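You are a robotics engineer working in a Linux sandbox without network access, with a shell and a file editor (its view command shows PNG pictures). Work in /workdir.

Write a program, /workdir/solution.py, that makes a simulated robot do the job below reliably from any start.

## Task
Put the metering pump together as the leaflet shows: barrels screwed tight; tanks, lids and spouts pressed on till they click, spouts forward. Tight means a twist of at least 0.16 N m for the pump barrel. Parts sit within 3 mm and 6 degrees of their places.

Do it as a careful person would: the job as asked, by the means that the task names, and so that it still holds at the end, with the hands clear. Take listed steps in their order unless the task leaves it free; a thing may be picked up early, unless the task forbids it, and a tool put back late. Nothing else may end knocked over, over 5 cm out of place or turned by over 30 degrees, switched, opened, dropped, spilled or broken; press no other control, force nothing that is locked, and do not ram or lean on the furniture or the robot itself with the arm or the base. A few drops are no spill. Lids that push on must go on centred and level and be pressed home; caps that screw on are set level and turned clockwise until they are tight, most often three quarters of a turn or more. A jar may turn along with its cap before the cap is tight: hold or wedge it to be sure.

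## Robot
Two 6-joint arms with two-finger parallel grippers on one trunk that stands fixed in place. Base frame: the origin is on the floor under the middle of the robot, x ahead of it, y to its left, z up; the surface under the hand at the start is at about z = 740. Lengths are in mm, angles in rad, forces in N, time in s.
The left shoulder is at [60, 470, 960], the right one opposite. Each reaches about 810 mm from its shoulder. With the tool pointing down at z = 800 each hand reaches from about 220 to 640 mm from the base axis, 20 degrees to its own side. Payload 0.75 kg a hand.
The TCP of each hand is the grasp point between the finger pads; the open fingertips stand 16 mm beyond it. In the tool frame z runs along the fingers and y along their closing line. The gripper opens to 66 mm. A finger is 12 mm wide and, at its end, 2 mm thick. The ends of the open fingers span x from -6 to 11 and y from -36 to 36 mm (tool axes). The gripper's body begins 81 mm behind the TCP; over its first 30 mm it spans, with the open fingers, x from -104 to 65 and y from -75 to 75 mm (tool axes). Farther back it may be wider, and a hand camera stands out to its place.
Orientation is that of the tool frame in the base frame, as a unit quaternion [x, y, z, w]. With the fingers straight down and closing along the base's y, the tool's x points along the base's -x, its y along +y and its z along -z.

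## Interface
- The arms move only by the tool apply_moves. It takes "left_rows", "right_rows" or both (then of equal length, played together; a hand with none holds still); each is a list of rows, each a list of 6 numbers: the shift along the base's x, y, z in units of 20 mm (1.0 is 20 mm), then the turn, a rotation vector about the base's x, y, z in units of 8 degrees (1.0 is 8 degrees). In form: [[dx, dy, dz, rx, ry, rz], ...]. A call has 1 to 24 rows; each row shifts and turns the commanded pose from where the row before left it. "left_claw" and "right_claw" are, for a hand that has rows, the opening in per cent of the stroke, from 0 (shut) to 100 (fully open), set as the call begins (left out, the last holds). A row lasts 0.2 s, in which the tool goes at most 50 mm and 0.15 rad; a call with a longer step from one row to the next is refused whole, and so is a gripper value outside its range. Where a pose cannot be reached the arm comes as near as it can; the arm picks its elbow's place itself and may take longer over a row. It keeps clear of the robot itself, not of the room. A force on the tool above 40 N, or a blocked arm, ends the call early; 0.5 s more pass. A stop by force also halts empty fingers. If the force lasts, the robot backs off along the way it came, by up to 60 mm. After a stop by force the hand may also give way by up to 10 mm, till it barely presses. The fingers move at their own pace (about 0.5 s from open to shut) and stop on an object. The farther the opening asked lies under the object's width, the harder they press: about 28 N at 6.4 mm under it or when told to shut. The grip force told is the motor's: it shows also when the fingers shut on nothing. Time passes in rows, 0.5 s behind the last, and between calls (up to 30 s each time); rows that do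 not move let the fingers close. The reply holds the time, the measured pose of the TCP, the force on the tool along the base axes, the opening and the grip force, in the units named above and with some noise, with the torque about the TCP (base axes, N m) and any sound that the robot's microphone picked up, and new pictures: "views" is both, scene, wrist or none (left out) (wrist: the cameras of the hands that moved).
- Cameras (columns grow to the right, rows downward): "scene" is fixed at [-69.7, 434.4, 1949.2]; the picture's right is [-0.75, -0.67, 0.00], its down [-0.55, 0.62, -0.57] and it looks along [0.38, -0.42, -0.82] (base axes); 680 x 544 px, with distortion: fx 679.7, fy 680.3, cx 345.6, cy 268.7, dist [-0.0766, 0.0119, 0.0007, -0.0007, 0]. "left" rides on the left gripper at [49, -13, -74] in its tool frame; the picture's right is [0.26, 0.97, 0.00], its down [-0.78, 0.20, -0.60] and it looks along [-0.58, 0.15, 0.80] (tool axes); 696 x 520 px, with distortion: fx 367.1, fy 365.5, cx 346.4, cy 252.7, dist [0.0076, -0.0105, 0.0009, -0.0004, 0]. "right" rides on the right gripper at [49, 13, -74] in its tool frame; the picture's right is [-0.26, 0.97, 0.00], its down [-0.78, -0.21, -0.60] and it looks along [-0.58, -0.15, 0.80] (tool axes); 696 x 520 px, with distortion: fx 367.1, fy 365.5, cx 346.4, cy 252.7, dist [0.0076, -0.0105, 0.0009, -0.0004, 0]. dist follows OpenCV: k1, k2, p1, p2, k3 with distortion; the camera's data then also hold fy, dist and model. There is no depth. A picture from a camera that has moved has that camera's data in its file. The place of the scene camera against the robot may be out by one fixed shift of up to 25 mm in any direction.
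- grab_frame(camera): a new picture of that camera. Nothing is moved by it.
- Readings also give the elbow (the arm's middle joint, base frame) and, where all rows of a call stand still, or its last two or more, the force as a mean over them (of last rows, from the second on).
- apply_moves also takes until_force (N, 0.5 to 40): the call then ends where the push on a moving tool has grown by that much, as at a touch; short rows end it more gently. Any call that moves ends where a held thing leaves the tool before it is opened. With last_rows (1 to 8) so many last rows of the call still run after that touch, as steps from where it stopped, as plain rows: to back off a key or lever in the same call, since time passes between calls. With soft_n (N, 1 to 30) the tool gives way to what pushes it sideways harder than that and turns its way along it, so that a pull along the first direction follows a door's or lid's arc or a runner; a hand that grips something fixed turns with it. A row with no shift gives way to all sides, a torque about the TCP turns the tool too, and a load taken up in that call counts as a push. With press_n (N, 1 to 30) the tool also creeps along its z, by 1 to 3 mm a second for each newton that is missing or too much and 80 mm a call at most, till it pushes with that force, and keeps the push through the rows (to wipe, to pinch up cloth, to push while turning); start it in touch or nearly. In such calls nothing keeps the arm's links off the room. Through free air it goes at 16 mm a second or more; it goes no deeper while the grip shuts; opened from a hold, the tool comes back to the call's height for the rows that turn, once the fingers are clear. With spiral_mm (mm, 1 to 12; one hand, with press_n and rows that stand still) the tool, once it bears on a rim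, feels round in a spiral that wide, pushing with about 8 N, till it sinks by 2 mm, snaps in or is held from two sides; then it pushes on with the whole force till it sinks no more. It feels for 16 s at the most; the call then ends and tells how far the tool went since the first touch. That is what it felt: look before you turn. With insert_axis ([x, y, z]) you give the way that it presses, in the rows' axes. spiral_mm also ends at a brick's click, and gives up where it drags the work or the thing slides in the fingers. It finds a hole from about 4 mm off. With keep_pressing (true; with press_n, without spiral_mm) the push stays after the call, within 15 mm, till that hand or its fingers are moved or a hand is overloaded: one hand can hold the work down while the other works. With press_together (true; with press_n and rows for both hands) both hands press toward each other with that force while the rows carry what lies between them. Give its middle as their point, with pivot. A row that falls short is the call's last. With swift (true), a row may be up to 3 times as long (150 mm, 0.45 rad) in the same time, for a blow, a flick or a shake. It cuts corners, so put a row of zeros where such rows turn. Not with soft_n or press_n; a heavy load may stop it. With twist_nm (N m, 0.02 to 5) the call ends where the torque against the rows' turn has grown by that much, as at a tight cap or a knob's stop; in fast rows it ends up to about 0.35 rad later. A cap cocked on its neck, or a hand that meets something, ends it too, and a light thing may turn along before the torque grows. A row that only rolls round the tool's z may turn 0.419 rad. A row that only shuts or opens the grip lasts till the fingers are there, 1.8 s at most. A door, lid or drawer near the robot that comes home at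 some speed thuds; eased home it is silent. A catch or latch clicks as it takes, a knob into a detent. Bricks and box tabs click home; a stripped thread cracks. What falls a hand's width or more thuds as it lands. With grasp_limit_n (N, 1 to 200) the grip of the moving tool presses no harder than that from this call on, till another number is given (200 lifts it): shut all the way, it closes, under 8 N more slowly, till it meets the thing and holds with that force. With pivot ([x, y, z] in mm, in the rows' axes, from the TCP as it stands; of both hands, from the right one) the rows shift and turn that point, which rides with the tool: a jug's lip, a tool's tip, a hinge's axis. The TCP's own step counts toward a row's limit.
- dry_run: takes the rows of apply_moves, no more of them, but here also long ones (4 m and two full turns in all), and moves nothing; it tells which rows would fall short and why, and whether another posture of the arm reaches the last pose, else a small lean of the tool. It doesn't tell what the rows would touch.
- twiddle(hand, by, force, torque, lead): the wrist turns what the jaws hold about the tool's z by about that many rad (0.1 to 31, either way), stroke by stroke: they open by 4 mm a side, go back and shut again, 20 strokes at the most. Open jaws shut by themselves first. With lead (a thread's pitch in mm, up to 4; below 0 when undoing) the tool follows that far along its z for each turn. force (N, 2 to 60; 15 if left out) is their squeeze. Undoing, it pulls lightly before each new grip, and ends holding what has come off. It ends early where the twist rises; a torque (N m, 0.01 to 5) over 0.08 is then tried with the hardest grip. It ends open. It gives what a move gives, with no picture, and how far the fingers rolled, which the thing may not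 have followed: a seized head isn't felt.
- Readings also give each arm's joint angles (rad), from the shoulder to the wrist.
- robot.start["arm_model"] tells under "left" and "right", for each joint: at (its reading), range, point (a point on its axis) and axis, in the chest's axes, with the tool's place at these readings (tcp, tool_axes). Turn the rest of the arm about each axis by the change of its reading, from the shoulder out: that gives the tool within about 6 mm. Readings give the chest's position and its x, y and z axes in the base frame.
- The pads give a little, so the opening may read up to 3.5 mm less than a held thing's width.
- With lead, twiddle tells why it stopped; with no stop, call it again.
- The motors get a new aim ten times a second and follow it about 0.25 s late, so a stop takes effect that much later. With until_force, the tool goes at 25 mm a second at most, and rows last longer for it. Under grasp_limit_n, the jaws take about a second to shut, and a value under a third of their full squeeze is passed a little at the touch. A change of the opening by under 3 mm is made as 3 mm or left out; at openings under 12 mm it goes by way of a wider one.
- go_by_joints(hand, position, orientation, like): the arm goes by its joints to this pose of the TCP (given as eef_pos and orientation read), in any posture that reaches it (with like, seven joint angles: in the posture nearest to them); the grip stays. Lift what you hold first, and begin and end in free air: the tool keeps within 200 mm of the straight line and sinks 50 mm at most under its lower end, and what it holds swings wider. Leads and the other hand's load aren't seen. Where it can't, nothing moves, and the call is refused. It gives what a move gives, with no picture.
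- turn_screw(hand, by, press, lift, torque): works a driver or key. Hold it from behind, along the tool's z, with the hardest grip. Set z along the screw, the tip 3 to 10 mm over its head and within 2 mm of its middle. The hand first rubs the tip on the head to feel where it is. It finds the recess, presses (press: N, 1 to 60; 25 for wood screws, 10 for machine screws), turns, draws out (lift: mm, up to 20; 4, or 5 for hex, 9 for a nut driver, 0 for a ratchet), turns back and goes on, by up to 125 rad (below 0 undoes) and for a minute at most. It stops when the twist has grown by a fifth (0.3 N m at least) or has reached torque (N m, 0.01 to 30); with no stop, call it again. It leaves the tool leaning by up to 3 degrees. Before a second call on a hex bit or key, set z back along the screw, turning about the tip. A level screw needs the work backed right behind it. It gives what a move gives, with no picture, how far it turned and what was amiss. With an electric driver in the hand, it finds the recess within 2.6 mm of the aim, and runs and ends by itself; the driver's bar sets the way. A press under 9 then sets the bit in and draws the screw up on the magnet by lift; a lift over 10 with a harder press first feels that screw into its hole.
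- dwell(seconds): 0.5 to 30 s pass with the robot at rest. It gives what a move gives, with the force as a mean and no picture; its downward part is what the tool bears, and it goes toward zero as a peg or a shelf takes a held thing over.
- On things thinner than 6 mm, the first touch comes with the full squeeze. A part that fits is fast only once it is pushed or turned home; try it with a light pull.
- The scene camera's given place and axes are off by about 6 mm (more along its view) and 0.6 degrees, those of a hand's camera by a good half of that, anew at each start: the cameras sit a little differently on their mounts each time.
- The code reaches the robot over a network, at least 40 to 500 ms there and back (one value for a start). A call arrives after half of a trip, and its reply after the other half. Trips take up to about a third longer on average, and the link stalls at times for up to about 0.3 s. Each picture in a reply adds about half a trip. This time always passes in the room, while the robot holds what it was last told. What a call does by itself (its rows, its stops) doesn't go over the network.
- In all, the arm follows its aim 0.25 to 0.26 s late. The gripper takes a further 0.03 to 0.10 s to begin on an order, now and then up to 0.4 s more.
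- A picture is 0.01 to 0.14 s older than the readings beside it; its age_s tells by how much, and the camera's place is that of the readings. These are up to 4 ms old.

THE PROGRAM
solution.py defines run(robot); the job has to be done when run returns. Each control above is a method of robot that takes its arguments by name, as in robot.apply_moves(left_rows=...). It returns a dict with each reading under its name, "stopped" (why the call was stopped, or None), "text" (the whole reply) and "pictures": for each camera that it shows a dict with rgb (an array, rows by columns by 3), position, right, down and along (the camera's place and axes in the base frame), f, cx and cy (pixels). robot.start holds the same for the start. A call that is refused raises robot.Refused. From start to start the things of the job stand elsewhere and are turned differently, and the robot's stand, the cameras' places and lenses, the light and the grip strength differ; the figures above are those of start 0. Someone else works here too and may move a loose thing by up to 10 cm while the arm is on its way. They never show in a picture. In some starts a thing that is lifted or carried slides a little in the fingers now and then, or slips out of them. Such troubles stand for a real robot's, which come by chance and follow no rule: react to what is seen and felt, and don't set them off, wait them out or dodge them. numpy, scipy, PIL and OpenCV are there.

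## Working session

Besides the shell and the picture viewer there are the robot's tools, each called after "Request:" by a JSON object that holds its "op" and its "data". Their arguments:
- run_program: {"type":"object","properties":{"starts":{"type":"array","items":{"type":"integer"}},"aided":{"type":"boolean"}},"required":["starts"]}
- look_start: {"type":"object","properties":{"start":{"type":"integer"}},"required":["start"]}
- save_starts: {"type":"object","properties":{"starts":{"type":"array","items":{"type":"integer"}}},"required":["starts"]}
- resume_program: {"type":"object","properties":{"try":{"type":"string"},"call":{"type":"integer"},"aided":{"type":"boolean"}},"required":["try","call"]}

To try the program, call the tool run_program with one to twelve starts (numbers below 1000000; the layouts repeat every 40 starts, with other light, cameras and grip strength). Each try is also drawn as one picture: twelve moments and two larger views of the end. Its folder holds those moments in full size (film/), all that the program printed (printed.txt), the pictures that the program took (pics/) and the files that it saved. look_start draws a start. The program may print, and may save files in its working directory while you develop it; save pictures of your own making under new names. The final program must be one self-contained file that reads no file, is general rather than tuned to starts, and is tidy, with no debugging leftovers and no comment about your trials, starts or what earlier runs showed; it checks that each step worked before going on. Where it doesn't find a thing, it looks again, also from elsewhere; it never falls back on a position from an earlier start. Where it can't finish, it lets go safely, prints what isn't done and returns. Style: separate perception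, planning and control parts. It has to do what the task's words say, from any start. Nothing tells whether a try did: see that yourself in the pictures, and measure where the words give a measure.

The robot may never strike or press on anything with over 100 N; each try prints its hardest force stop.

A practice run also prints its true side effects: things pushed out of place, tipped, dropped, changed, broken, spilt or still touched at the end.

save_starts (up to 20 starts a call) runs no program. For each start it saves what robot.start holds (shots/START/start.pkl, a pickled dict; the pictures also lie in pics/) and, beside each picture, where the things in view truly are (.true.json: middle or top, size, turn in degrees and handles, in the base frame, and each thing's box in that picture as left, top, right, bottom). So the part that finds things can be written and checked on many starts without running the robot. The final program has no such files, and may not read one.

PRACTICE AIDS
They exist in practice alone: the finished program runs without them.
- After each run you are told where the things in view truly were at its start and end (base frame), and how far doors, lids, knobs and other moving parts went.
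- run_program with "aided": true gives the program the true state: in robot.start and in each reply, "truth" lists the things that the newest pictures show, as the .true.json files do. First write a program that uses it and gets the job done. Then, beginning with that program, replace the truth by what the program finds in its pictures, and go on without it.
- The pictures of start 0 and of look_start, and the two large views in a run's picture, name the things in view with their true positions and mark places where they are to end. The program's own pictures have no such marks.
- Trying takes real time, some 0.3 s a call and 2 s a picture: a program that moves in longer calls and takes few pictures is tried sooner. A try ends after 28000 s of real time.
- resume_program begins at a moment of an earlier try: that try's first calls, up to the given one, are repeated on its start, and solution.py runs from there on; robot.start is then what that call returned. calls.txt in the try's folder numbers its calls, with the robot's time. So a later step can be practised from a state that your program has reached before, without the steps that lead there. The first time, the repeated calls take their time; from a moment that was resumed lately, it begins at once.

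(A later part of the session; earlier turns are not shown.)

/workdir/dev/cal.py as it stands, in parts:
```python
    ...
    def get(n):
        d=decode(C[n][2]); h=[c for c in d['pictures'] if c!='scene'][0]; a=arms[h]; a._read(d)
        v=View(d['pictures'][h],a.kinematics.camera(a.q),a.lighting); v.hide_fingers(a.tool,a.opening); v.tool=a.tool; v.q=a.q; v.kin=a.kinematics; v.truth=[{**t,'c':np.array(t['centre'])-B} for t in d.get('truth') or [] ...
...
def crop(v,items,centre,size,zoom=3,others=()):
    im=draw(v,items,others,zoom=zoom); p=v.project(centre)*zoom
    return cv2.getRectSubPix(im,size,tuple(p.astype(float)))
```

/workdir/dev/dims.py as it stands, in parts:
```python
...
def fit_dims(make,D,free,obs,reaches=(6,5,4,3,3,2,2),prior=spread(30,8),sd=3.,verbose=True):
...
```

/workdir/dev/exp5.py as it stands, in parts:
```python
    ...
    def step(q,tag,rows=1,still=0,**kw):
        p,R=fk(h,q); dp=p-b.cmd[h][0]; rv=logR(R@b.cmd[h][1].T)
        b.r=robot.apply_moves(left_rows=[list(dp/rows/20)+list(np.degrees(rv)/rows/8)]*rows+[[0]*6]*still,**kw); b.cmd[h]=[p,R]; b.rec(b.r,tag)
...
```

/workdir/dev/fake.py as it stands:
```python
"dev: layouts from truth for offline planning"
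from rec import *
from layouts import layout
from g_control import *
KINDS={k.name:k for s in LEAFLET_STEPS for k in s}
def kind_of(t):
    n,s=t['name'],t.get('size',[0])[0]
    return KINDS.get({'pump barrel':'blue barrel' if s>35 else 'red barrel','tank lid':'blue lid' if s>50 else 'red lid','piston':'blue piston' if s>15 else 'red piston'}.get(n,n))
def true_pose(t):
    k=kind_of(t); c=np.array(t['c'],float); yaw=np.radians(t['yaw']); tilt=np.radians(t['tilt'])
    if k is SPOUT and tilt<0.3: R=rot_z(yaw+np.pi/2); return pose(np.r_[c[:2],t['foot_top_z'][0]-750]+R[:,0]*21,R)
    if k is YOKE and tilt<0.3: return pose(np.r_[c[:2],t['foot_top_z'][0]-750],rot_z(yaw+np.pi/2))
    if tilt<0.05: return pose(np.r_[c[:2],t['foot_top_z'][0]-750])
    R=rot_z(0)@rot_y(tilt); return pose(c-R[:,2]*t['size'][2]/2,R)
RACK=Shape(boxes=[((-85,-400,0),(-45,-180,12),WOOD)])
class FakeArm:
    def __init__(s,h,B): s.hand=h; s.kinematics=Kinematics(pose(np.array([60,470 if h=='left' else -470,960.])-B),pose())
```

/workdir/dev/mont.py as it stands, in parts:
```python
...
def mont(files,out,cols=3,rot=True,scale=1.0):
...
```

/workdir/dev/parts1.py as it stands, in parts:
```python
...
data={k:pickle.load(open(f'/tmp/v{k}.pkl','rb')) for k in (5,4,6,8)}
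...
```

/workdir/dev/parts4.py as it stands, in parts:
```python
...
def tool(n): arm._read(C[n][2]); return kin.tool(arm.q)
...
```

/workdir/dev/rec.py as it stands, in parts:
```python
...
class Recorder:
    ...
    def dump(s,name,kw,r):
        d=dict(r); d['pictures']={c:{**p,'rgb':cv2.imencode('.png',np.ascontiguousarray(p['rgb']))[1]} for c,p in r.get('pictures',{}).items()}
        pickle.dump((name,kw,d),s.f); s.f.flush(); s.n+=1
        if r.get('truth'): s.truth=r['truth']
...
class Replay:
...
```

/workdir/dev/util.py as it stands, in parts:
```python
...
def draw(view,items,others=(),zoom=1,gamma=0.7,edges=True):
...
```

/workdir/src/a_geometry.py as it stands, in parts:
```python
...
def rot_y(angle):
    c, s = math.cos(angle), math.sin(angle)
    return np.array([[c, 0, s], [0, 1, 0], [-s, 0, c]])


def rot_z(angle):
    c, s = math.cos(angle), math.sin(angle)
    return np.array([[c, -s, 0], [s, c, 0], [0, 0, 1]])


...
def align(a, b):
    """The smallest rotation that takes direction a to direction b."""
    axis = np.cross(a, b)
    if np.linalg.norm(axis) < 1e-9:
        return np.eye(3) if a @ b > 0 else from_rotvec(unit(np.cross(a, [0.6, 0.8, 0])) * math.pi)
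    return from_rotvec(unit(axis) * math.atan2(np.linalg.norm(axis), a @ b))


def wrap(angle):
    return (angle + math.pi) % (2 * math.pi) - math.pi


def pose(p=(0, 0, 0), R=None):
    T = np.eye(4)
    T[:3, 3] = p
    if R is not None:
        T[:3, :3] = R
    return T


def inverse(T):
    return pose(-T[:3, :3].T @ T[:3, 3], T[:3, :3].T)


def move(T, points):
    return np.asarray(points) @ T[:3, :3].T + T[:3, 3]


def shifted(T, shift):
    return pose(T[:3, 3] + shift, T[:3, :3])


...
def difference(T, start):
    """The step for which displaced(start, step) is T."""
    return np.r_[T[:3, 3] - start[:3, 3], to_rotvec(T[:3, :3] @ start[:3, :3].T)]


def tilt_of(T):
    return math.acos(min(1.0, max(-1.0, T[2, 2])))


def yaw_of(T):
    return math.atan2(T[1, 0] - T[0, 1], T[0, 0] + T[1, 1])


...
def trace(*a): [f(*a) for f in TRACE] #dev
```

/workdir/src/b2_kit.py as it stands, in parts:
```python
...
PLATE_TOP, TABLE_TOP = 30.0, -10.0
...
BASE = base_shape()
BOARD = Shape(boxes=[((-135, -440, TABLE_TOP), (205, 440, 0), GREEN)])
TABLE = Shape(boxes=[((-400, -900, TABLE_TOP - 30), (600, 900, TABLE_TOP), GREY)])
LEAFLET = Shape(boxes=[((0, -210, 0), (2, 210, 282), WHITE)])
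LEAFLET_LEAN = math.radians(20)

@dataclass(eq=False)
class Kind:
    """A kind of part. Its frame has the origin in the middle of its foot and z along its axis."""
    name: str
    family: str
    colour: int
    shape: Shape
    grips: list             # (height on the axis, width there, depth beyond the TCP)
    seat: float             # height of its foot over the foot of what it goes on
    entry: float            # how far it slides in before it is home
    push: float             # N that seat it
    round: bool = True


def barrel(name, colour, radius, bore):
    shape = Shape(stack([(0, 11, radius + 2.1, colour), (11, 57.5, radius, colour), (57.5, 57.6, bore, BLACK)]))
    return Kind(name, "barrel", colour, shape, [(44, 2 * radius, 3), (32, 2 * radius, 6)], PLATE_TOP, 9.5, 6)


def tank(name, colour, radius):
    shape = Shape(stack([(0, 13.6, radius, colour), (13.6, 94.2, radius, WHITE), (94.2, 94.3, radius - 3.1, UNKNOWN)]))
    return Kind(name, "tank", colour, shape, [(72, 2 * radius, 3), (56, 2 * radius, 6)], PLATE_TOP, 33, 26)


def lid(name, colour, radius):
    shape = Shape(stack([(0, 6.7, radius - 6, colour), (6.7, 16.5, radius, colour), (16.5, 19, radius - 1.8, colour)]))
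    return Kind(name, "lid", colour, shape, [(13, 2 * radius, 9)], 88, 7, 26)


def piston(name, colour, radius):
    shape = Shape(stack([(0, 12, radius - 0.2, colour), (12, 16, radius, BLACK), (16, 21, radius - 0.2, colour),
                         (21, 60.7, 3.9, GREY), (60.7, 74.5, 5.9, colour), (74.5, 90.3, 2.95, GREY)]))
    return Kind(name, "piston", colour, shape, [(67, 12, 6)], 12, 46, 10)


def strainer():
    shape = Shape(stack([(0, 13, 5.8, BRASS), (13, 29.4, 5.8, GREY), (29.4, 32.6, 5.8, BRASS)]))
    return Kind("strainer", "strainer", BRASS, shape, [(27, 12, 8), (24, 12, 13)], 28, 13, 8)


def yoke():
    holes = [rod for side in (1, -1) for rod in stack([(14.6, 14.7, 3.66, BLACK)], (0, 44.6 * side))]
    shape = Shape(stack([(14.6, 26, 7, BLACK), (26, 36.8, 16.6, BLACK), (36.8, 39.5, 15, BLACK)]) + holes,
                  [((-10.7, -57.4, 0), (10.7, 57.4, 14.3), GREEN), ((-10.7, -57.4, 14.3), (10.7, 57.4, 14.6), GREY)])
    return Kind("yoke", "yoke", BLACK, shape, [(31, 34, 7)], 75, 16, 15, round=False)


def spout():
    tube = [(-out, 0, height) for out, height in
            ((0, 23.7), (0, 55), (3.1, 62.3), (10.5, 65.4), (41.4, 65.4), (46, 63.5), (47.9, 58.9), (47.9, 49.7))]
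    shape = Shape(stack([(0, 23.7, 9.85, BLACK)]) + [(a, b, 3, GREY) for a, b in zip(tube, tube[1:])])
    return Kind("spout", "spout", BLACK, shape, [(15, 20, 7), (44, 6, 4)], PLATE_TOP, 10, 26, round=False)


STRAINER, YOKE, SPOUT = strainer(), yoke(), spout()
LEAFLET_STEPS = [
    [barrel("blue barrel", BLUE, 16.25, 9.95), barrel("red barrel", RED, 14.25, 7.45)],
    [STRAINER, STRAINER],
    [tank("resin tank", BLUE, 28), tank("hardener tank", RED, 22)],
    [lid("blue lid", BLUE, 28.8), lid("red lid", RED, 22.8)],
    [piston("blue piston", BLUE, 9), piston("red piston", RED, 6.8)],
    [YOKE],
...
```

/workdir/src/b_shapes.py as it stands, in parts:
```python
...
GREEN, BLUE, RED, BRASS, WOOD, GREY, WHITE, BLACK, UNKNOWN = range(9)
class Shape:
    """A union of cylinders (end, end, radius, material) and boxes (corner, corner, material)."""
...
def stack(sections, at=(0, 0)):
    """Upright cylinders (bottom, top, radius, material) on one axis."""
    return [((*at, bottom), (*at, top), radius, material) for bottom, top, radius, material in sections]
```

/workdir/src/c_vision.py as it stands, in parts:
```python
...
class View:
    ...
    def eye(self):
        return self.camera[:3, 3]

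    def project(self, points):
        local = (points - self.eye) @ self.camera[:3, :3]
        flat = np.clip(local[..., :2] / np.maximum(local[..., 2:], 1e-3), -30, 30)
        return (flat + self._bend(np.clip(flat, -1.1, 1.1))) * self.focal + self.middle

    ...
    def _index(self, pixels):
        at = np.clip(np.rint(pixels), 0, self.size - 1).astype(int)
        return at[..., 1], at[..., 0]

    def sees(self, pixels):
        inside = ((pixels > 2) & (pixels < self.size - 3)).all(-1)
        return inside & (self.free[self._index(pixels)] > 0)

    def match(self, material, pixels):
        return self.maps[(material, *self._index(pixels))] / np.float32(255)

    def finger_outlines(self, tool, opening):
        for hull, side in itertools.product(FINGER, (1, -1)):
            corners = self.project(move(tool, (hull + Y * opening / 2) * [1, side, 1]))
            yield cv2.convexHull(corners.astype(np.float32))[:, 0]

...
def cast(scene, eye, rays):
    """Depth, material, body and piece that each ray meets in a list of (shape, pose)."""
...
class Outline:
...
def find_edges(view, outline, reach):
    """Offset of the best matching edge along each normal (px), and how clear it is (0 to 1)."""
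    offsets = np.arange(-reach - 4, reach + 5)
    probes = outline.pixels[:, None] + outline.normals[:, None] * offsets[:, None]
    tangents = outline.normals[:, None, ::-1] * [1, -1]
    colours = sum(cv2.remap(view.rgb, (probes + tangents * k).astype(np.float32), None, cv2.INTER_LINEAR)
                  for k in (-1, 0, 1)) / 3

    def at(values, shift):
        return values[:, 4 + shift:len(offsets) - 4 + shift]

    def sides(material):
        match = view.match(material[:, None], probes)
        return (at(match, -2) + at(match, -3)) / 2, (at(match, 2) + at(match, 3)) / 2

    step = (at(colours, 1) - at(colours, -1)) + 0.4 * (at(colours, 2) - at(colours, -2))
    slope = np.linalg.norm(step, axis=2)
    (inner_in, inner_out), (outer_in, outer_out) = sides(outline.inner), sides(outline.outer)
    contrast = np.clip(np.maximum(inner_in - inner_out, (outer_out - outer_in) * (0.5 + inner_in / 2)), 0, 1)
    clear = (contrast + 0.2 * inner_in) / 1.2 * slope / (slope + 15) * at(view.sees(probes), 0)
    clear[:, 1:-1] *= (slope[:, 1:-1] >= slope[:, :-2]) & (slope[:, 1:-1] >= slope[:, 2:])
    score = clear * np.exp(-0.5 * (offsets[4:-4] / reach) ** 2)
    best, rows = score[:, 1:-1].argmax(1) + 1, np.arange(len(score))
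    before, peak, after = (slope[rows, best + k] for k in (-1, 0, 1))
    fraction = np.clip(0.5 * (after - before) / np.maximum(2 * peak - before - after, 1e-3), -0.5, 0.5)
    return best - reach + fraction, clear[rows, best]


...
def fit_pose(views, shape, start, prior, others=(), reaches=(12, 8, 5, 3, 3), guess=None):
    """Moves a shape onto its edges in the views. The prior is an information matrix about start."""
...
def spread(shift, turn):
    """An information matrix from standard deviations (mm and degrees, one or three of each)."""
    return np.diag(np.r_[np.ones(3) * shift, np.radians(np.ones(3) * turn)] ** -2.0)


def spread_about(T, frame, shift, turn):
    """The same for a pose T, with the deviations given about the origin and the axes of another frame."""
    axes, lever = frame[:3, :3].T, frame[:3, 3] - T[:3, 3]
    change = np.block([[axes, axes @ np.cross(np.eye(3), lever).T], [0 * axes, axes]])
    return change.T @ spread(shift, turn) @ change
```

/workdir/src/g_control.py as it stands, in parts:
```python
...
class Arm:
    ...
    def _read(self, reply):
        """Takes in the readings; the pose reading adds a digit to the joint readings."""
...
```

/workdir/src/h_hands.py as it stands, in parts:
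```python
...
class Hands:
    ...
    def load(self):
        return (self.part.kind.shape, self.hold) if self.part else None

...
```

View /tmp/m.png

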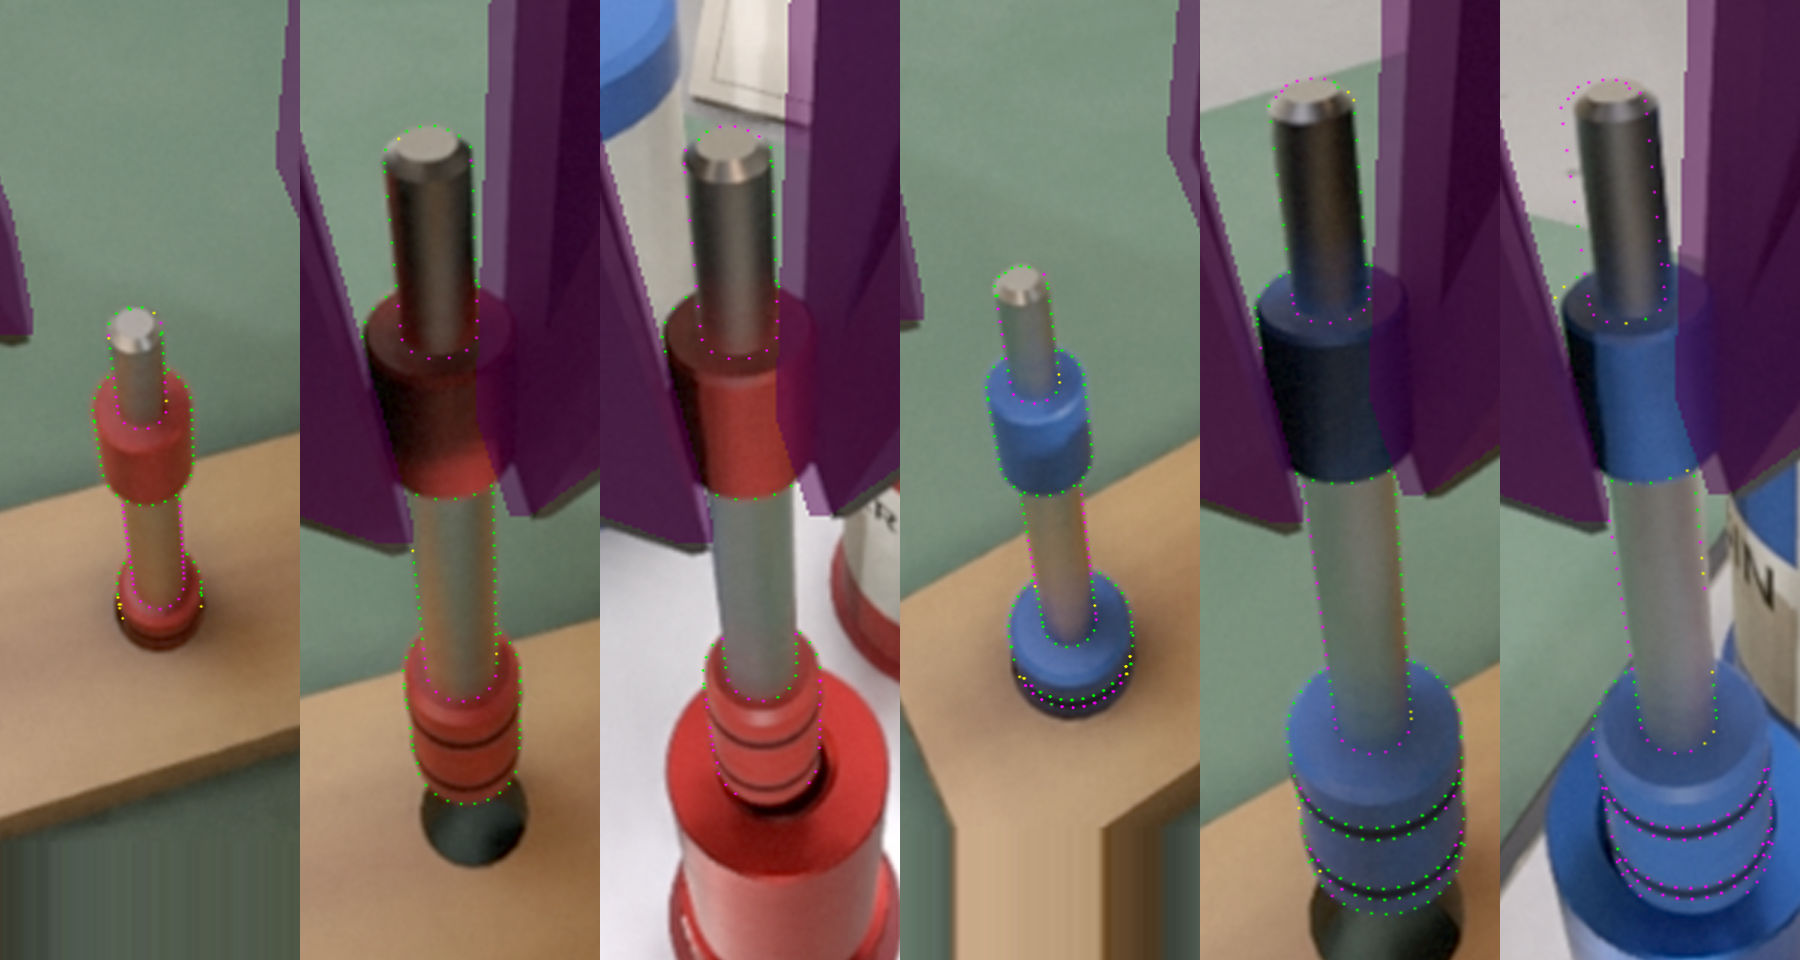

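```bash
cd /workdir/src; python - <<'E'
import re
s=open('b2_kit.py').read()
a=s.index('def lid('); b=s.index('def strainer(')
s=s[:a]+'''def lid(name, colour, radius):
    shape = Shape(stack([(0, 6.5, radius - 11, colour), (6.5, 16.5, radius, colour), (16.5, 19, radius - 1.8, colour)]))
    return Kind(name, "lid", colour, shape, [(13, 2 * radius, 9)], 89, 6, 26)


def piston(name, colour, radius):
    shape = Shape(stack([(0, 0.8, radius - 1, colour), (0.8, 3.7, radius, colour), (3.7, 5.8, radius, BLACK),
                         (5.8, 14.8, radius, colour), (14.8, 16.9, radius, BLACK), (16.9, 20.5, radius, colour),
                         (20.5, 21.5, radius - 1, colour), (21.5, 60, 3.9, GREY), (60, 73.5, 5.9, colour),
                         (73.5, 90, 2.93, GREY), (90, 91, 1.93, GREY)]))
    return Kind(name, "piston", colour, shape, [(67, 12, 6)], 10.6, 47.4, 10)


'''+s[b:]
s=s.replace("[(27, 12, 8), (24, 12, 13)], 28, 13, 8)","[(27, 12, 8), (24, 12, 13)], PLATE_TOP, 10.7, 8)").replace('piston("red piston", RED, 6.8)','piston("red piston", RED, 6.45)')
open('b2_kit.py','w').write(s)
s=open('c_vision.py').read()
s=s.replace("""    clear = (contrast + 0.2 * inner_in) / 1.2 * slope / (slope + 15) * at(view.sees(probes), 0)
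""","""    darker_inside = (outline.inner == BLACK) * 1 - (outline.outer == BLACK)
    possible = at(view.sees(probes), 0) & (darker_inside[:, None] * step.sum(2) >= 0)
    strong = slope ** 2 / (slope ** 2 + 35 ** 2)
    clear = (0.7 * contrast * slope / (slope + 15) + 0.3 * strong) * possible
""")
open('c_vision.py','w').write(s)
E
cd ../dev; cat > t_hold.py <<'E'
from cal import *
V=pickle.load(open('/tmp/V20.pkl','rb')); C=load('/workdir/runs/012_start20/calls.pkl'); R=Replay('012_start20')
cases=[('red barrel',34,41,44),('blue barrel',137,144,148),('strainer',238,248,251),('strainer',270,280,285),('hardener tank',304,310,313),('red lid',376,383,386),('blue lid',410,416,419),('red piston',442,448,452),('blue piston',492,499,503),('yoke',526,533,536),('spout',575,581,586)]
ims=[]
for name,pre,a,b in cases:
    kind=KINDS[name]; v=V[pre]; hand=[c for c in C[pre][2]['pictures']][0]; arm=Arm(R,hand)
    shut=max(n for n in range(pre,a) if C[n][1].get(hand+'_claw')==0); arm._read(C[shut][2]); tool=v.kin.tool(arm.q)
    t=min((t for t in v.truth if kind_of(t) is kind),key=lambda t:np.linalg.norm(t['c']-tool[:3,3])); T=true_pose(t)
    bg=[(BOARD,pose()),(BASE,pose())]+[(RACK,pose())]*(kind.family=='piston')
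    f=fit_pose([v],kind.shape,T,spread([5,5,0.5],[0.5,0.5,3]),bg); H=inverse(tool)@f.pose
    print(name,'pre',round(f.share,2),round(f.found),difference(f.pose,T)[:3])
    for n in (a,b):
        v=V[n]; S=v.tool@H
        for sh,tu in (([0.8,1.5,0.8],[1.5,2,2]),([5,1.5,5],[1.5,12,2])):
            g=fit_pose([v],kind.shape,S,spread_about(S,v.tool,sh,tu),bg,(12,8,5,3,3)); d=difference(g.pose,S)
            print('   ',n,round(g.share,2),round(g.found),'foot',d[:3],'tilt',np.degrees(d[3:]),end='')
        print()
        if n==b: ims.append(draw(v,[(kind.shape,g.pose)],bg))
mont(ims,'/tmp/m.png',4,True,0.68)
E
python t_hold.py
```

```text
red barrel pre 0.68 82 [-0.98 -0.05 -0.23]
    41 0.77 79 foot [0.26 0.23 0.05] tilt [ 0.13 -0.17  0.01]    41 0.77 79 foot [0.26 0.23 0.04] tilt [ 0.13 -0.16 -0.  ]
    44 0.6 41 foot [-0.57 -0.14  0.21] tilt [-0.14  0.58 -0.01]    44 0.6 41 foot [ 0.19  0.32 -0.14] tilt [ 0.05 -0.19  0.  ]
blue barrel pre 0.78 128 [-0.47 -0.42  0.26]
    144 0.77 103 foot [ 0.4   0.32 -0.17] tilt [-0.   -0.01  0.03]    144 0.77 103 foot [ 0.4   0.32 -0.18] tilt [0.   0.   0.01]
    148 0.71 82 foot [-0.32  0.3  -0.22] tilt [0.   0.04 0.01]    148 0.71 82 foot [-0.31  0.3  -0.23] tilt [-0.01  0.04  0.  ]
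strainer pre 0.8 72 [-1.57 -1.08  0.02]
    248 0.89 54 foot [-1.04  2.83  0.4 ] tilt [ 1.34 -0.28  0.02]    248 0.89 53 foot [-1.31  2.76  0.8 ] tilt [ 1.57 -0.6   0.01]
    251 0.76 39 foot [-1.68  2.6   0.28] tilt [ 1.53 -0.07  0.01]    251 0.78 41 foot [-1.9   2.45  0.78] tilt [ 1.95 -0.49  0.02]
strainer pre 0.64 45 [-0.96 -1.75 -0.03]
    280 0.69 25 foot [ 0.47 -0.37 -0.14] tilt [-0.06 -0.64  0.19]    280 0.66 25 foot [ 0.35 -0.42 -0.79] tilt [-0.26 -0.55  0.12]
    285 0.82 26 foot [-1.24 -0.5  -0.34] tilt [-0.76  1.52  0.24]    285 0.77 24 foot [-1.34 -0.35 -0.96] tilt [-0.56  1.94  0.18]
hardener tank pre 0.87 222 [-0.13 -0.57 -0.15]
    310 0.37 81 foot [-0.02  1.37 -0.37] tilt [-0.57  0.45  0.19]    310 0.38 84 foot [-0.23  1.3  -0.35] tilt [-0.77  1.04  0.05]
    313 0.24 52 foot [ 0.17  1.49 -0.38] tilt [-0.55 -0.29  0.16]    313 0.27 56 foot [-1.19  1.02 -0.59] tilt [-1.3   1.83 -0.06]
red lid pre 0.94 83 [-0.53 -0.36 -0.1 ]
    383 0.97 61 foot [-0.92  0.47 -0.29] tilt [-0.29  0.25  0.1 ]    383 0.97 61 foot [-0.89  0.5  -0.32] tilt [-0.26  0.21  0.09]
    386 0.9 58 foot [-0.58  0.85 -0.35] tilt [-0.22  0.43  0.11]    386 0.9 58 foot [-0.55  0.86 -0.38] tilt [-0.21  0.39  0.1 ]
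blue lid pre 1.0 89 [ 3.41 -2.33 -0.52]
    416 0.88 57 foot [ 1.51 -1.29  0.25] tilt [-0.75 -0.52  0.06]    416 0.88 58 foot [ 1.59 -1.25  0.21] tilt [-0.73 -0.57  0.12]
    419 0.77 50 foot [-0.48 -1.92  0.22] tilt [-0.63  0.37  0.01]    419 0.77 50 foot [-0.36 -2.02  0.15] tilt [-0.67  0.29  0.06]
red piston pre 0.54 64 [-0.92  0.29 -0.04]
    448 0.62 110 foot [ 0.56 -0.08 -0.1 ] tilt [ 0.42 -0.24 -0.08]    448 0.61 110 foot [ 0.58 -0.08 -0.21] tilt [ 0.44 -0.17 -0.09]
    452 0.5 78 foot [ 0.52  0.36 -0.16] tilt [ 0.5   0.07 -0.08]    452 0.5 78 foot [ 0.56  0.39 -0.34] tilt [ 0.44  0.14 -0.09]
blue piston pre 0.7 111 [-0.56  0.31 -0.13]
    499 0.76 190 foot [-0.21 -0.47  0.26] tilt [ 0.66  0.02 -0.25]    499 0.76 190 foot [-0.22 -0.47  0.27] tilt [ 0.66  0.02 -0.25]
    503 0.46 103 foot [ 0.38 -0.54  0.17] tilt [ 0.19  0.49 -0.24]    503 0.36 79 foot [ 1.3 -0.4 -1.8] tilt [-1.4   0.34  0.15]
yoke pre 0.78 144 [1.26 1.53 0.33]
    533 0.73 134 foot [-1.26 -0.49 -0.06] tilt [-0.4   1.71  0.35]    533 0.72 122 foot [-0.7  -0.69 -0.43] tilt [ 0.02 -0.44  0.2 ]
    536 0.81 147 foot [-1.12 -0.3  -0.26] tilt [-0.03  1.01  0.26]    536 0.78 144 foot [-0.81 -0.71 -0.43] tilt [-0.29 -0.16  0.22]
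spout pre 0.56 53 [ 5.13 -2.02 -0.05]
    581 0.45 21 foot [ 0.13 -1.06 -0.06] tilt [-0.42  0.63 -1.65]    581 0.54 26 foot [-1.66 -2.4  -3.74] tilt [-3.92  3.88 -1.24]
    586 0.26 12 foot [ 0.24  0.15 -0.02] tilt [-1.06 -0.2   0.46]    586 0.45 25 foot [ 2.72  0.5  -1.87] tilt [-0.17 -5.62 -0.69]
```

View /tmp/m.png

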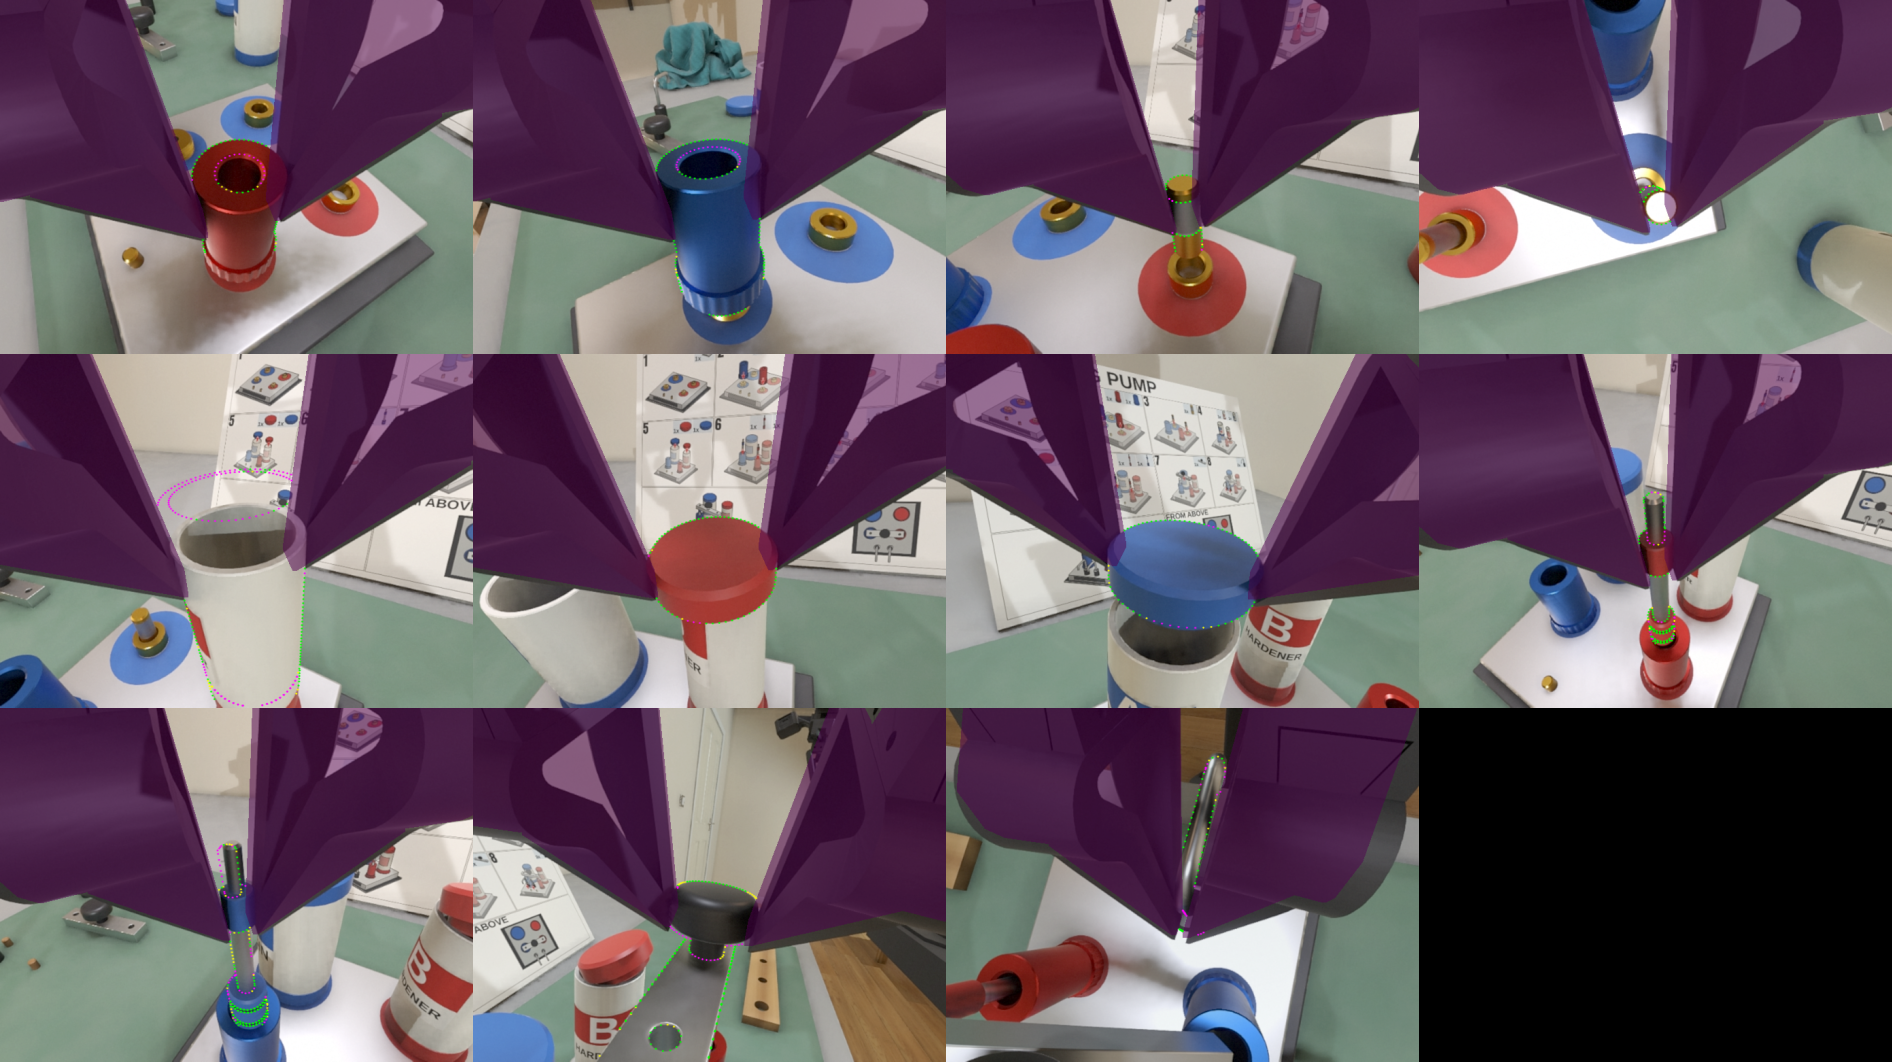

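```bash
cd /workdir/dev; cat > parts5.py <<'E'
from parts1 import *
from cal import crop
def rack(D): return Shape([r for y in(-90,-30,30,90) for r in stack([(D['h'],D['h']+0.1,D['r'],BLACK)],(0,y))],[((-D['w'],-D['l'],0),(D['w'],D['l'],D['h']),WOOD)])
obs=[]
for k,(views,T) in data.items():
    for v in views:
        if v.hand=='right' and v.sees(v.project(np.array([-65,-290,10.]))) and v.sees(v.project(np.array([-65,-380,10.]))): obs.append([v,pose([-65,-290,0]),[(BOARD,pose())],spread([2,2,0.7],[0.3,0.3,1])])
print(len(obs)); D=fit_dims(rack,dict(h=13,r=8,w=23,l=120),'h r w l'.split(),obs,reaches=(8,6,5,4,3,3,2)); print(np.mean([o[1][:3,3] for o in obs],0))
ims=[crop(o[0],[(rack(D),o[1])],o[1][:3,3],(600,500),2,o[2]) for o in obs[:3]]
for k,(views,T) in data.items():
    print(k,[(t['c'],t['yaw']) for t in T if t['name'] in('spout','pump leaflet')])
    v=[v for v in views if v.tag=='spout'][0]; t=min((t for t in T if t['name']=='spout'),key=lambda t:np.linalg.norm(v.project(t['c'])-[346,132]))
    if k!=8: ims.append(crop(v,[],t['c']*[1,1,0],(600,500),2))
mont(ims,'/tmp/m.png',3,True,1)
E
python parts5.py
```

```text
11
found 1325 of 1404 h=11.75(0.19) r=6.58(0.04) w=22.22(0.07) l=115.02(0.11)
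[ -66.76 -289.7    -0.1 ]
5 [(array([-39., 381.,  35.]), -113.0), (array([-44., 230.,  35.]), -40.0), (array([329., -87., 123.]), -88.0)]
4 [(array([-39., 394.,  35.]), -108.0), (array([  5., 245.,  35.]), 98.0), (array([374.,  10., 123.]), -92.0)]
6 [(array([-77., 351.,  35.]), -170.0), (array([-12., 268.,  35.]), 82.0), (array([357.,  32., 123.]), -86.0)]
8 [(array([183., 267.,  35.]), 100.0), (array([  9., 378.,  35.]), -120.0), (array([376.,  31., 123.]), -85.0)]
```

View /tmp/m.png

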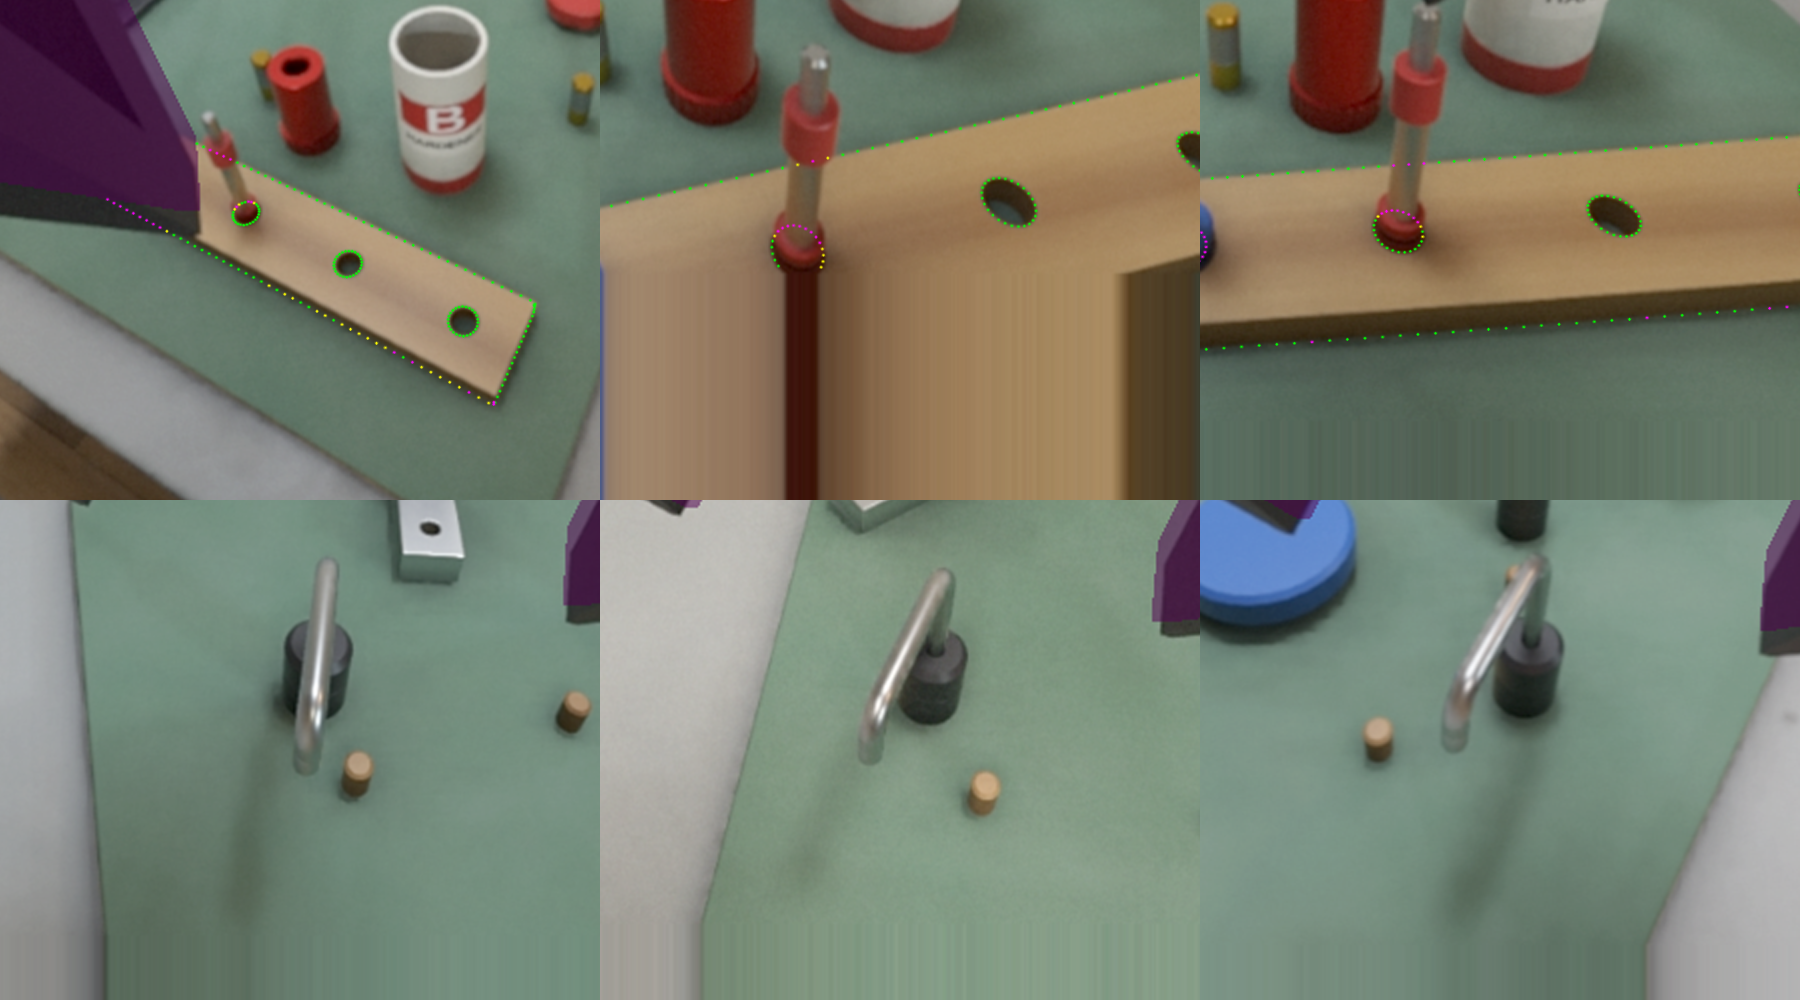

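```bash
cd /workdir/src; python - <<'E'
s=open('b2_kit.py').read()
a=s.index('@dataclass(eq=False)\nclass Kind'); b=s.index('def barrel(')
s=s[:a]+'''@dataclass(eq=False)
class Kind:
    """A kind of thing. Its frame has the origin in the middle of its foot and z along its axis."""
    name: str
    family: str
    colour: int             # by which it is looked for
    shape: Shape
    grips: tuple = ()       # (height on the axis, width there, depth beyond the TCP)
    seat: float = 0.0       # height of its foot over the foot of what it goes on
    entry: float = 0.0      # how far it slides on before it is home
    ups: tuple = (Z, X, -Z)     # its directions that can point up when it rests
    round: bool = True

    def resting(self, up, step=15):
        """Its poses at rest on level ground at the origin, with a direction up, for each turn that differs."""
        R = align(up, Z)
        middle = R @ self.shape.centre * [1, 1, 0] if up[2] == 0 else 0 * Z
        level = pose(-middle - Z * (self.shape.surface @ R[2]).min(), R)
        angles = [0] if self.round and up[2] else np.radians(np.arange(0, 360, step))
        return [pose(R=rot_z(angle)) @ level for angle in angles]


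'''+s[b:]
s=s.replace("PLATE_TOP, 9.5, 6)","PLATE_TOP, 9.5)").replace("PLATE_TOP, 33, 26)","PLATE_TOP, 33)").replace("89, 6, 26)","89, 6)").replace("10.6, 47.4, 10)","10.6, 47.4, (Z, X))").replace("PLATE_TOP, 10.7, 8)","PLATE_TOP, 10.7)")
s=s.replace("75, 16, 15, round=False)","74, 17, round=False)").replace("PLATE_TOP, 10, 26, round=False)","PLATE_TOP, 10, (Z, Y, -Y), False)")
s=s.replace("STRAINER, YOKE, SPOUT = strainer(), yoke(), spout()\n",'''STRAINER, YOKE, SPOUT = strainer(), yoke(), spout()
RACK = Kind("rack", "rack", WOOD, Shape(boxes=[((-22.3, -115, 0), (22.3, 115, 12), WOOD)]), ups=(Z,), round=False)
PEG = Kind("peg", "peg", WOOD, Shape(stack([(0, 12, 3.9, WOOD)])), ups=(Z,))
''')
s=s.replace("LEAFLET = Shape(boxes=[((0, -210, 0), (2, 210, 282), WHITE)])","LEAFLET = Shape(boxes=[((0, -210, 0), (2, 210, 282), WHITE)])")
open('b2_kit.py','w').write(s)
s=open('d_finding.py').read()
s+='''

def search_leaflet(views):
    """The pose of the leaflet's front, which stands behind the board and is brighter than what is around it."""
    along = np.linspace(-1, 1, 9)
    rim = np.array([(0, 200 * a, 0) for a in along] + [(0, 210 * s, 130 + 120 * a) for a in along for s in (1, -1)])
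    out = np.array([-Z] * 9 + [Y, -Y] * 9) * 6
    poses = np.array([pose([x, y, TABLE_TOP], rot_z(yaw) @ rot_y(LEAFLET_LEAN)) for x in range(200, 360, 8)
                      for y in range(-160, 161, 10) for yaw in np.radians(np.arange(-26, 27, 2))])
    inner, outer = ((rim + side * out) @ poses[:, :3, :3].transpose(0, 2, 1) + poses[:, None, :3, 3] for side in (-1, 1))
    score = np.zeros(len(poses))
    for view in views:
        a, b = view.project(inner), view.project(outer)
        rise = np.clip(view.brightness(a) - view.brightness(b), -0.15, 0.15)
        score += (rise * view.match(WHITE, a) * view.sees(a) * view.sees(b)).sum(1)
    return fit_pose(views, LEAFLET, poses[score.argmax()], spread([8, 8, 1], [0.3, 1, 2]), [(BOARD, pose())])


@dataclass
class Sketch:
    """How a shape should look in a view, on a grid of pixels."""
    pixels: np.ndarray
    cell: float             # area of a cell of the grid (px)
    on: np.ndarray          # where the shape shows
    material: np.ndarray
    height: np.ndarray      # of the point that shows


def sketch(view, shape, T, others=()):
    corners = view.project(move(T, shape.edge_points[::3]))
    low, high = np.maximum(corners.min(0), 0), np.minimum(corners.max(0), view.size)
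    if (high <= low).any():
        return None
    step = max(1.0, math.sqrt((high - low).prod()) / 22)
    pixels = np.dstack(np.meshgrid(*(np.arange(a - 3 * step, b + 3 * step, step) for a, b in zip(low, high))))
    rays = view.rays(pixels.reshape(-1, 2))
    depth, material, body, _ = cast([(shape, T), *others], view.eye, rays)
    height = view.eye[2] + rays[:, 2] * np.where(body == 0, depth, 0)
    return Sketch(pixels, step ** 2, *(a.reshape(pixels.shape[:2]) for a in (body == 0, material, height)))


def likeness(views, kind, T, others):
    """How well the colours on and around a thing in a pose agree with the views (0 to 1)."""
    sums = np.zeros((3, 2))
    for view in views:
        drawn = sketch(view, kind.shape, T, others)
        if drawn is None:
            continue
        seen, coloured = view.sees(drawn.pixels), drawn.material == kind.colour
        colour, green = view.match(kind.colour, drawn.pixels), view.match(GREEN, drawn.pixels)
        near, beyond = (cv2.dilate(drawn.on.astype(np.uint8), np.ones((size, size))) > 0 for size in (3, 7))
        for k, (where, agreement) in enumerate(((drawn.on & coloured, colour), (drawn.on & ~coloured, 1 - green),
                                                (beyond & ~near & ~coloured, 1 - colour))):
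            sums[k] += agreement[where & seen].sum(), (where & seen).sum()
    return float(((sums[:, 0] + [0, 1, 1]) / (sums[:, 1] + [10, 1, 1])).prod())


def ground_under(point, bodies):
    """The height of the table, the board or the base under a point."""
    return 300 - cast([body for body in bodies if body[0] in (BASE, BOARD, TABLE)], point * [1, 1, 0] + 300 * Z, -Z[None])[0][0]


def guesses(view, kind, attitudes, bodies):
    """Poses in which a thing would account for a patch of its colour that no known body accounts for."""
    mask = ((view.maps[kind.colour] > 110) & (view.free > 0)).astype(np.uint8)
    _, _, stats, centres = cv2.connectedComponentsWithStats(mask)
    for area, centre in zip(stats[1:, 4], centres[1:]):
        ray = view.rays(centre[None])[0]
        if area < 12 or ray[2] > -0.35 or cast(bodies, view.eye, ray[None])[1][0] == kind.colour:
            continue

        def reach(height):
            return view.eye + ray * (height - view.eye[2]) / ray[2]

        ground = ground_under(reach(15), bodies)
        if not (np.isfinite(ground) and (np.abs(reach(15)[:2] - [60, 0]) < [290, 560]).all()):
            continue
        for attitude in attitudes:
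            T = shifted(attitude, reach(ground + move(attitude, kind.shape.centre)[2]) * [1, 1, 0] + Z * ground)
            drawn = sketch(view, kind.shape, T)
            count, labels = cv2.connectedComponents((drawn.on & (drawn.material == kind.colour)).astype(np.uint8))
            for patch in (labels == label for label in range(1, count)):
                if 0.3 < area / (patch.sum() * drawn.cell) < 2.5:
                    height, own = drawn.height[patch].mean(), view.rays(drawn.pixels[patch].mean(0)[None])[0]
                    yield shifted(T, reach(height) - view.eye - own * (height - view.eye[2]) / own[2])


def facing(views, point, count=5):
    """The nearest views that have a point in sight."""
    return sorted((view for view in views if view.sees(view.project(point))),
                  key=lambda view: np.linalg.norm(view.eye - point))[:count]


def same_place(kind, T, other, tolerance):
    probes = [0 * Z, Z * kind.shape.top] + [kind.shape.edge_points[-1]] * (not kind.round)
    return np.linalg.norm(move(T, probes) - move(other, probes), axis=1).max() < tolerance


def find_thing(views, kind, bodies):
    """The best pose, beside the known bodies, of a thing of a kind in the views; or None."""
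    best = (0.0, None)
    for up in kind.ups:
        poses = []
        for view in views:
            for T in guesses(view, kind, kind.resting(up), bodies):
                if not any(same_place(kind, T, other, 5) for other in poses):
                    poses.append(T)
        ranked = sorted(((likeness(facing(views, move(T, kind.shape.centre), 4), kind, T, bodies), T) for T in poses),
                        key=lambda pair: -pair[0])
        for rough, T in ranked[:6]:
            near = facing(views, move(T, kind.shape.centre))
            if rough < 0.15 or len(near) < 2:
                continue
            for turn in ([0.5, 0.5, 8], 15):
                fit = fit_pose(near, kind.shape, T, spread([6, 6, 2 if turn != 15 else 5], turn), bodies)
                merit = likeness(near, kind, fit.pose, bodies) * fit.share * (1 if turn != 15 else 0.85)
                trace('     try',kind.name,up,round(rough,2),round(fit.share,2),round(merit,2),fit.pose[:3,3],round(np.degrees(tilt_of(fit.pose)))) #dev
                best = max(best, (merit, fit.pose), key=lambda pair: pair[0])
        if best[0] > 0.45:
            break
    trace('  found',kind.name,round(best[0],2)) #dev
    return best[1] if best[0] > 0.2 else None
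'''
open('d_finding.py','w').write(s)
s=open('c_vision.py').read()
s=s.replace('''    def finger_outlines(''','''    def brightness(self, pixels):
        return np.log(self.rgb[self._index(pixels)].mean(-1) + 8)

    def finger_outlines(''')
open('c_vision.py','w').write(s)
E
cd ../dev; sed -i 's/^RACK=Shape.*/RACKS=Shape(boxes=[((-87,-405,0),(-43,-175,12),WOOD)])/' fake.py
cat > t_find.py <<'E'
from views1 import *
from fake import kind_of,true_pose
import os
V='-v' in sys.argv
if V: TRACE.append(print)
else: TRACE.append(lambda *a: a[0]=='  found' and print(a[1],a[2],end=' '))
for k in [a for a in sys.argv[1:] if a[0]!='-']:
    if not os.path.exists(f'/tmp/s{k}.pkl'):
        views,T=get(f'010_start{k}'); pickle.dump(([v for v in views if v.tag in('base','survey')],T),open(f'/tmp/s{k}.pkl','wb'))
    views,T=pickle.load(open(f'/tmp/s{k}.pkl','rb')); t0=time.time(); print('=====',k,len(views))
    f=search_leaflet(views); print('leaflet',round(f.share,2),move(f.pose,[0,0,282])[:2],round(np.degrees(yaw_of(f.pose))),[(t['c'],t['yaw']+90) for t in T if 'leaflet' in t['name']],round(time.time()-t0,1))
    bodies=[(BASE,pose()),(BOARD,pose()),(TABLE,pose()),(LEAFLET,f.pose)]
    S=LEAFLET_STEPS
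    for kind in S[2]+S[3]+S[0]+[RACK]+S[4]+S[5]+S[6]+S[1]+[PEG]*3:
        t0=time.time(); P=find_thing(views,kind,bodies)
        if P is None: print('NONE',round(time.time()-t0,1)); continue
        bodies.append((kind.shape,P)); c=move(P,kind.shape.centre); ts=[t for t in T if kind_of(t) is kind]
        t=min(ts,key=lambda t:np.linalg.norm(t['c']-c)) if ts else None
        print(c,*(('err',c-t['c'],'tilt',round(np.degrees(tilt_of(P))),t['tilt'],*(('yaw',round(np.degrees(wrap(yaw_of(P)-yaw_of(true_pose(t)))))) if not kind.round else ())) if t else ()),f'{time.time()-t0:.1f}s')
E
python t_find.py 4 6
```

```text
Still running in the background as job /tmp/bash_jobs.1000/3bdfdd8e734e (pid 3760).
```

```bash
cat /tmp/bash_jobs.1000/3bdfdd8e734e/stdout /tmp/bash_jobs.1000/3bdfdd8e734e/stderr; top -bn1 | head -12; free -g
```

```text
top - 08:41:15 up  2:38,  0 users,  load average: 1.15, 0.94, 0.52
Tasks: 82 total, 2 running, 80 sleep, 0 d-sleep, 0 stopped, 0 zombie
%Cpu(s): 50.0 us,  0.0 sy,  0.0 ni, 47.6 id,  2.4 wa,  0.0 hi,  0.0 si,  0.0 st 
MiB Mem :   3984.7 total,   3079.7 free,    960.0 used,    138.0 buff/cache     
MiB Swap:      0.0 total,      0.0 free,      0.0 used.   3024.7 avail Mem 

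  PID USER      PR  NI    VIRT    RES    SHR S  %CPU  %MEM     TIME+ COMMAND
 3765 agent     20   0 1173240 709112  59644 R  98.9  17.4   9:56.16 python3.13
    1 root      10 -10   65876  13612  10072 S   0.0   0.3   0:26.04 process_a+
    2 root      20   0       0      0      0 S   0.0   0.0   0:00.00 kthreadd
    3 root      20   0       0      0      0 S   0.0   0.0   0:00.00 pool_work+
    4 root       0 -20       0      0      0 I   0.0   0.0   0:00.00 kworker/R+
               total        used        free      shared  buff/cache   available
Mem:               3           0           3           0           0           2
Swap:              0           0           0
```

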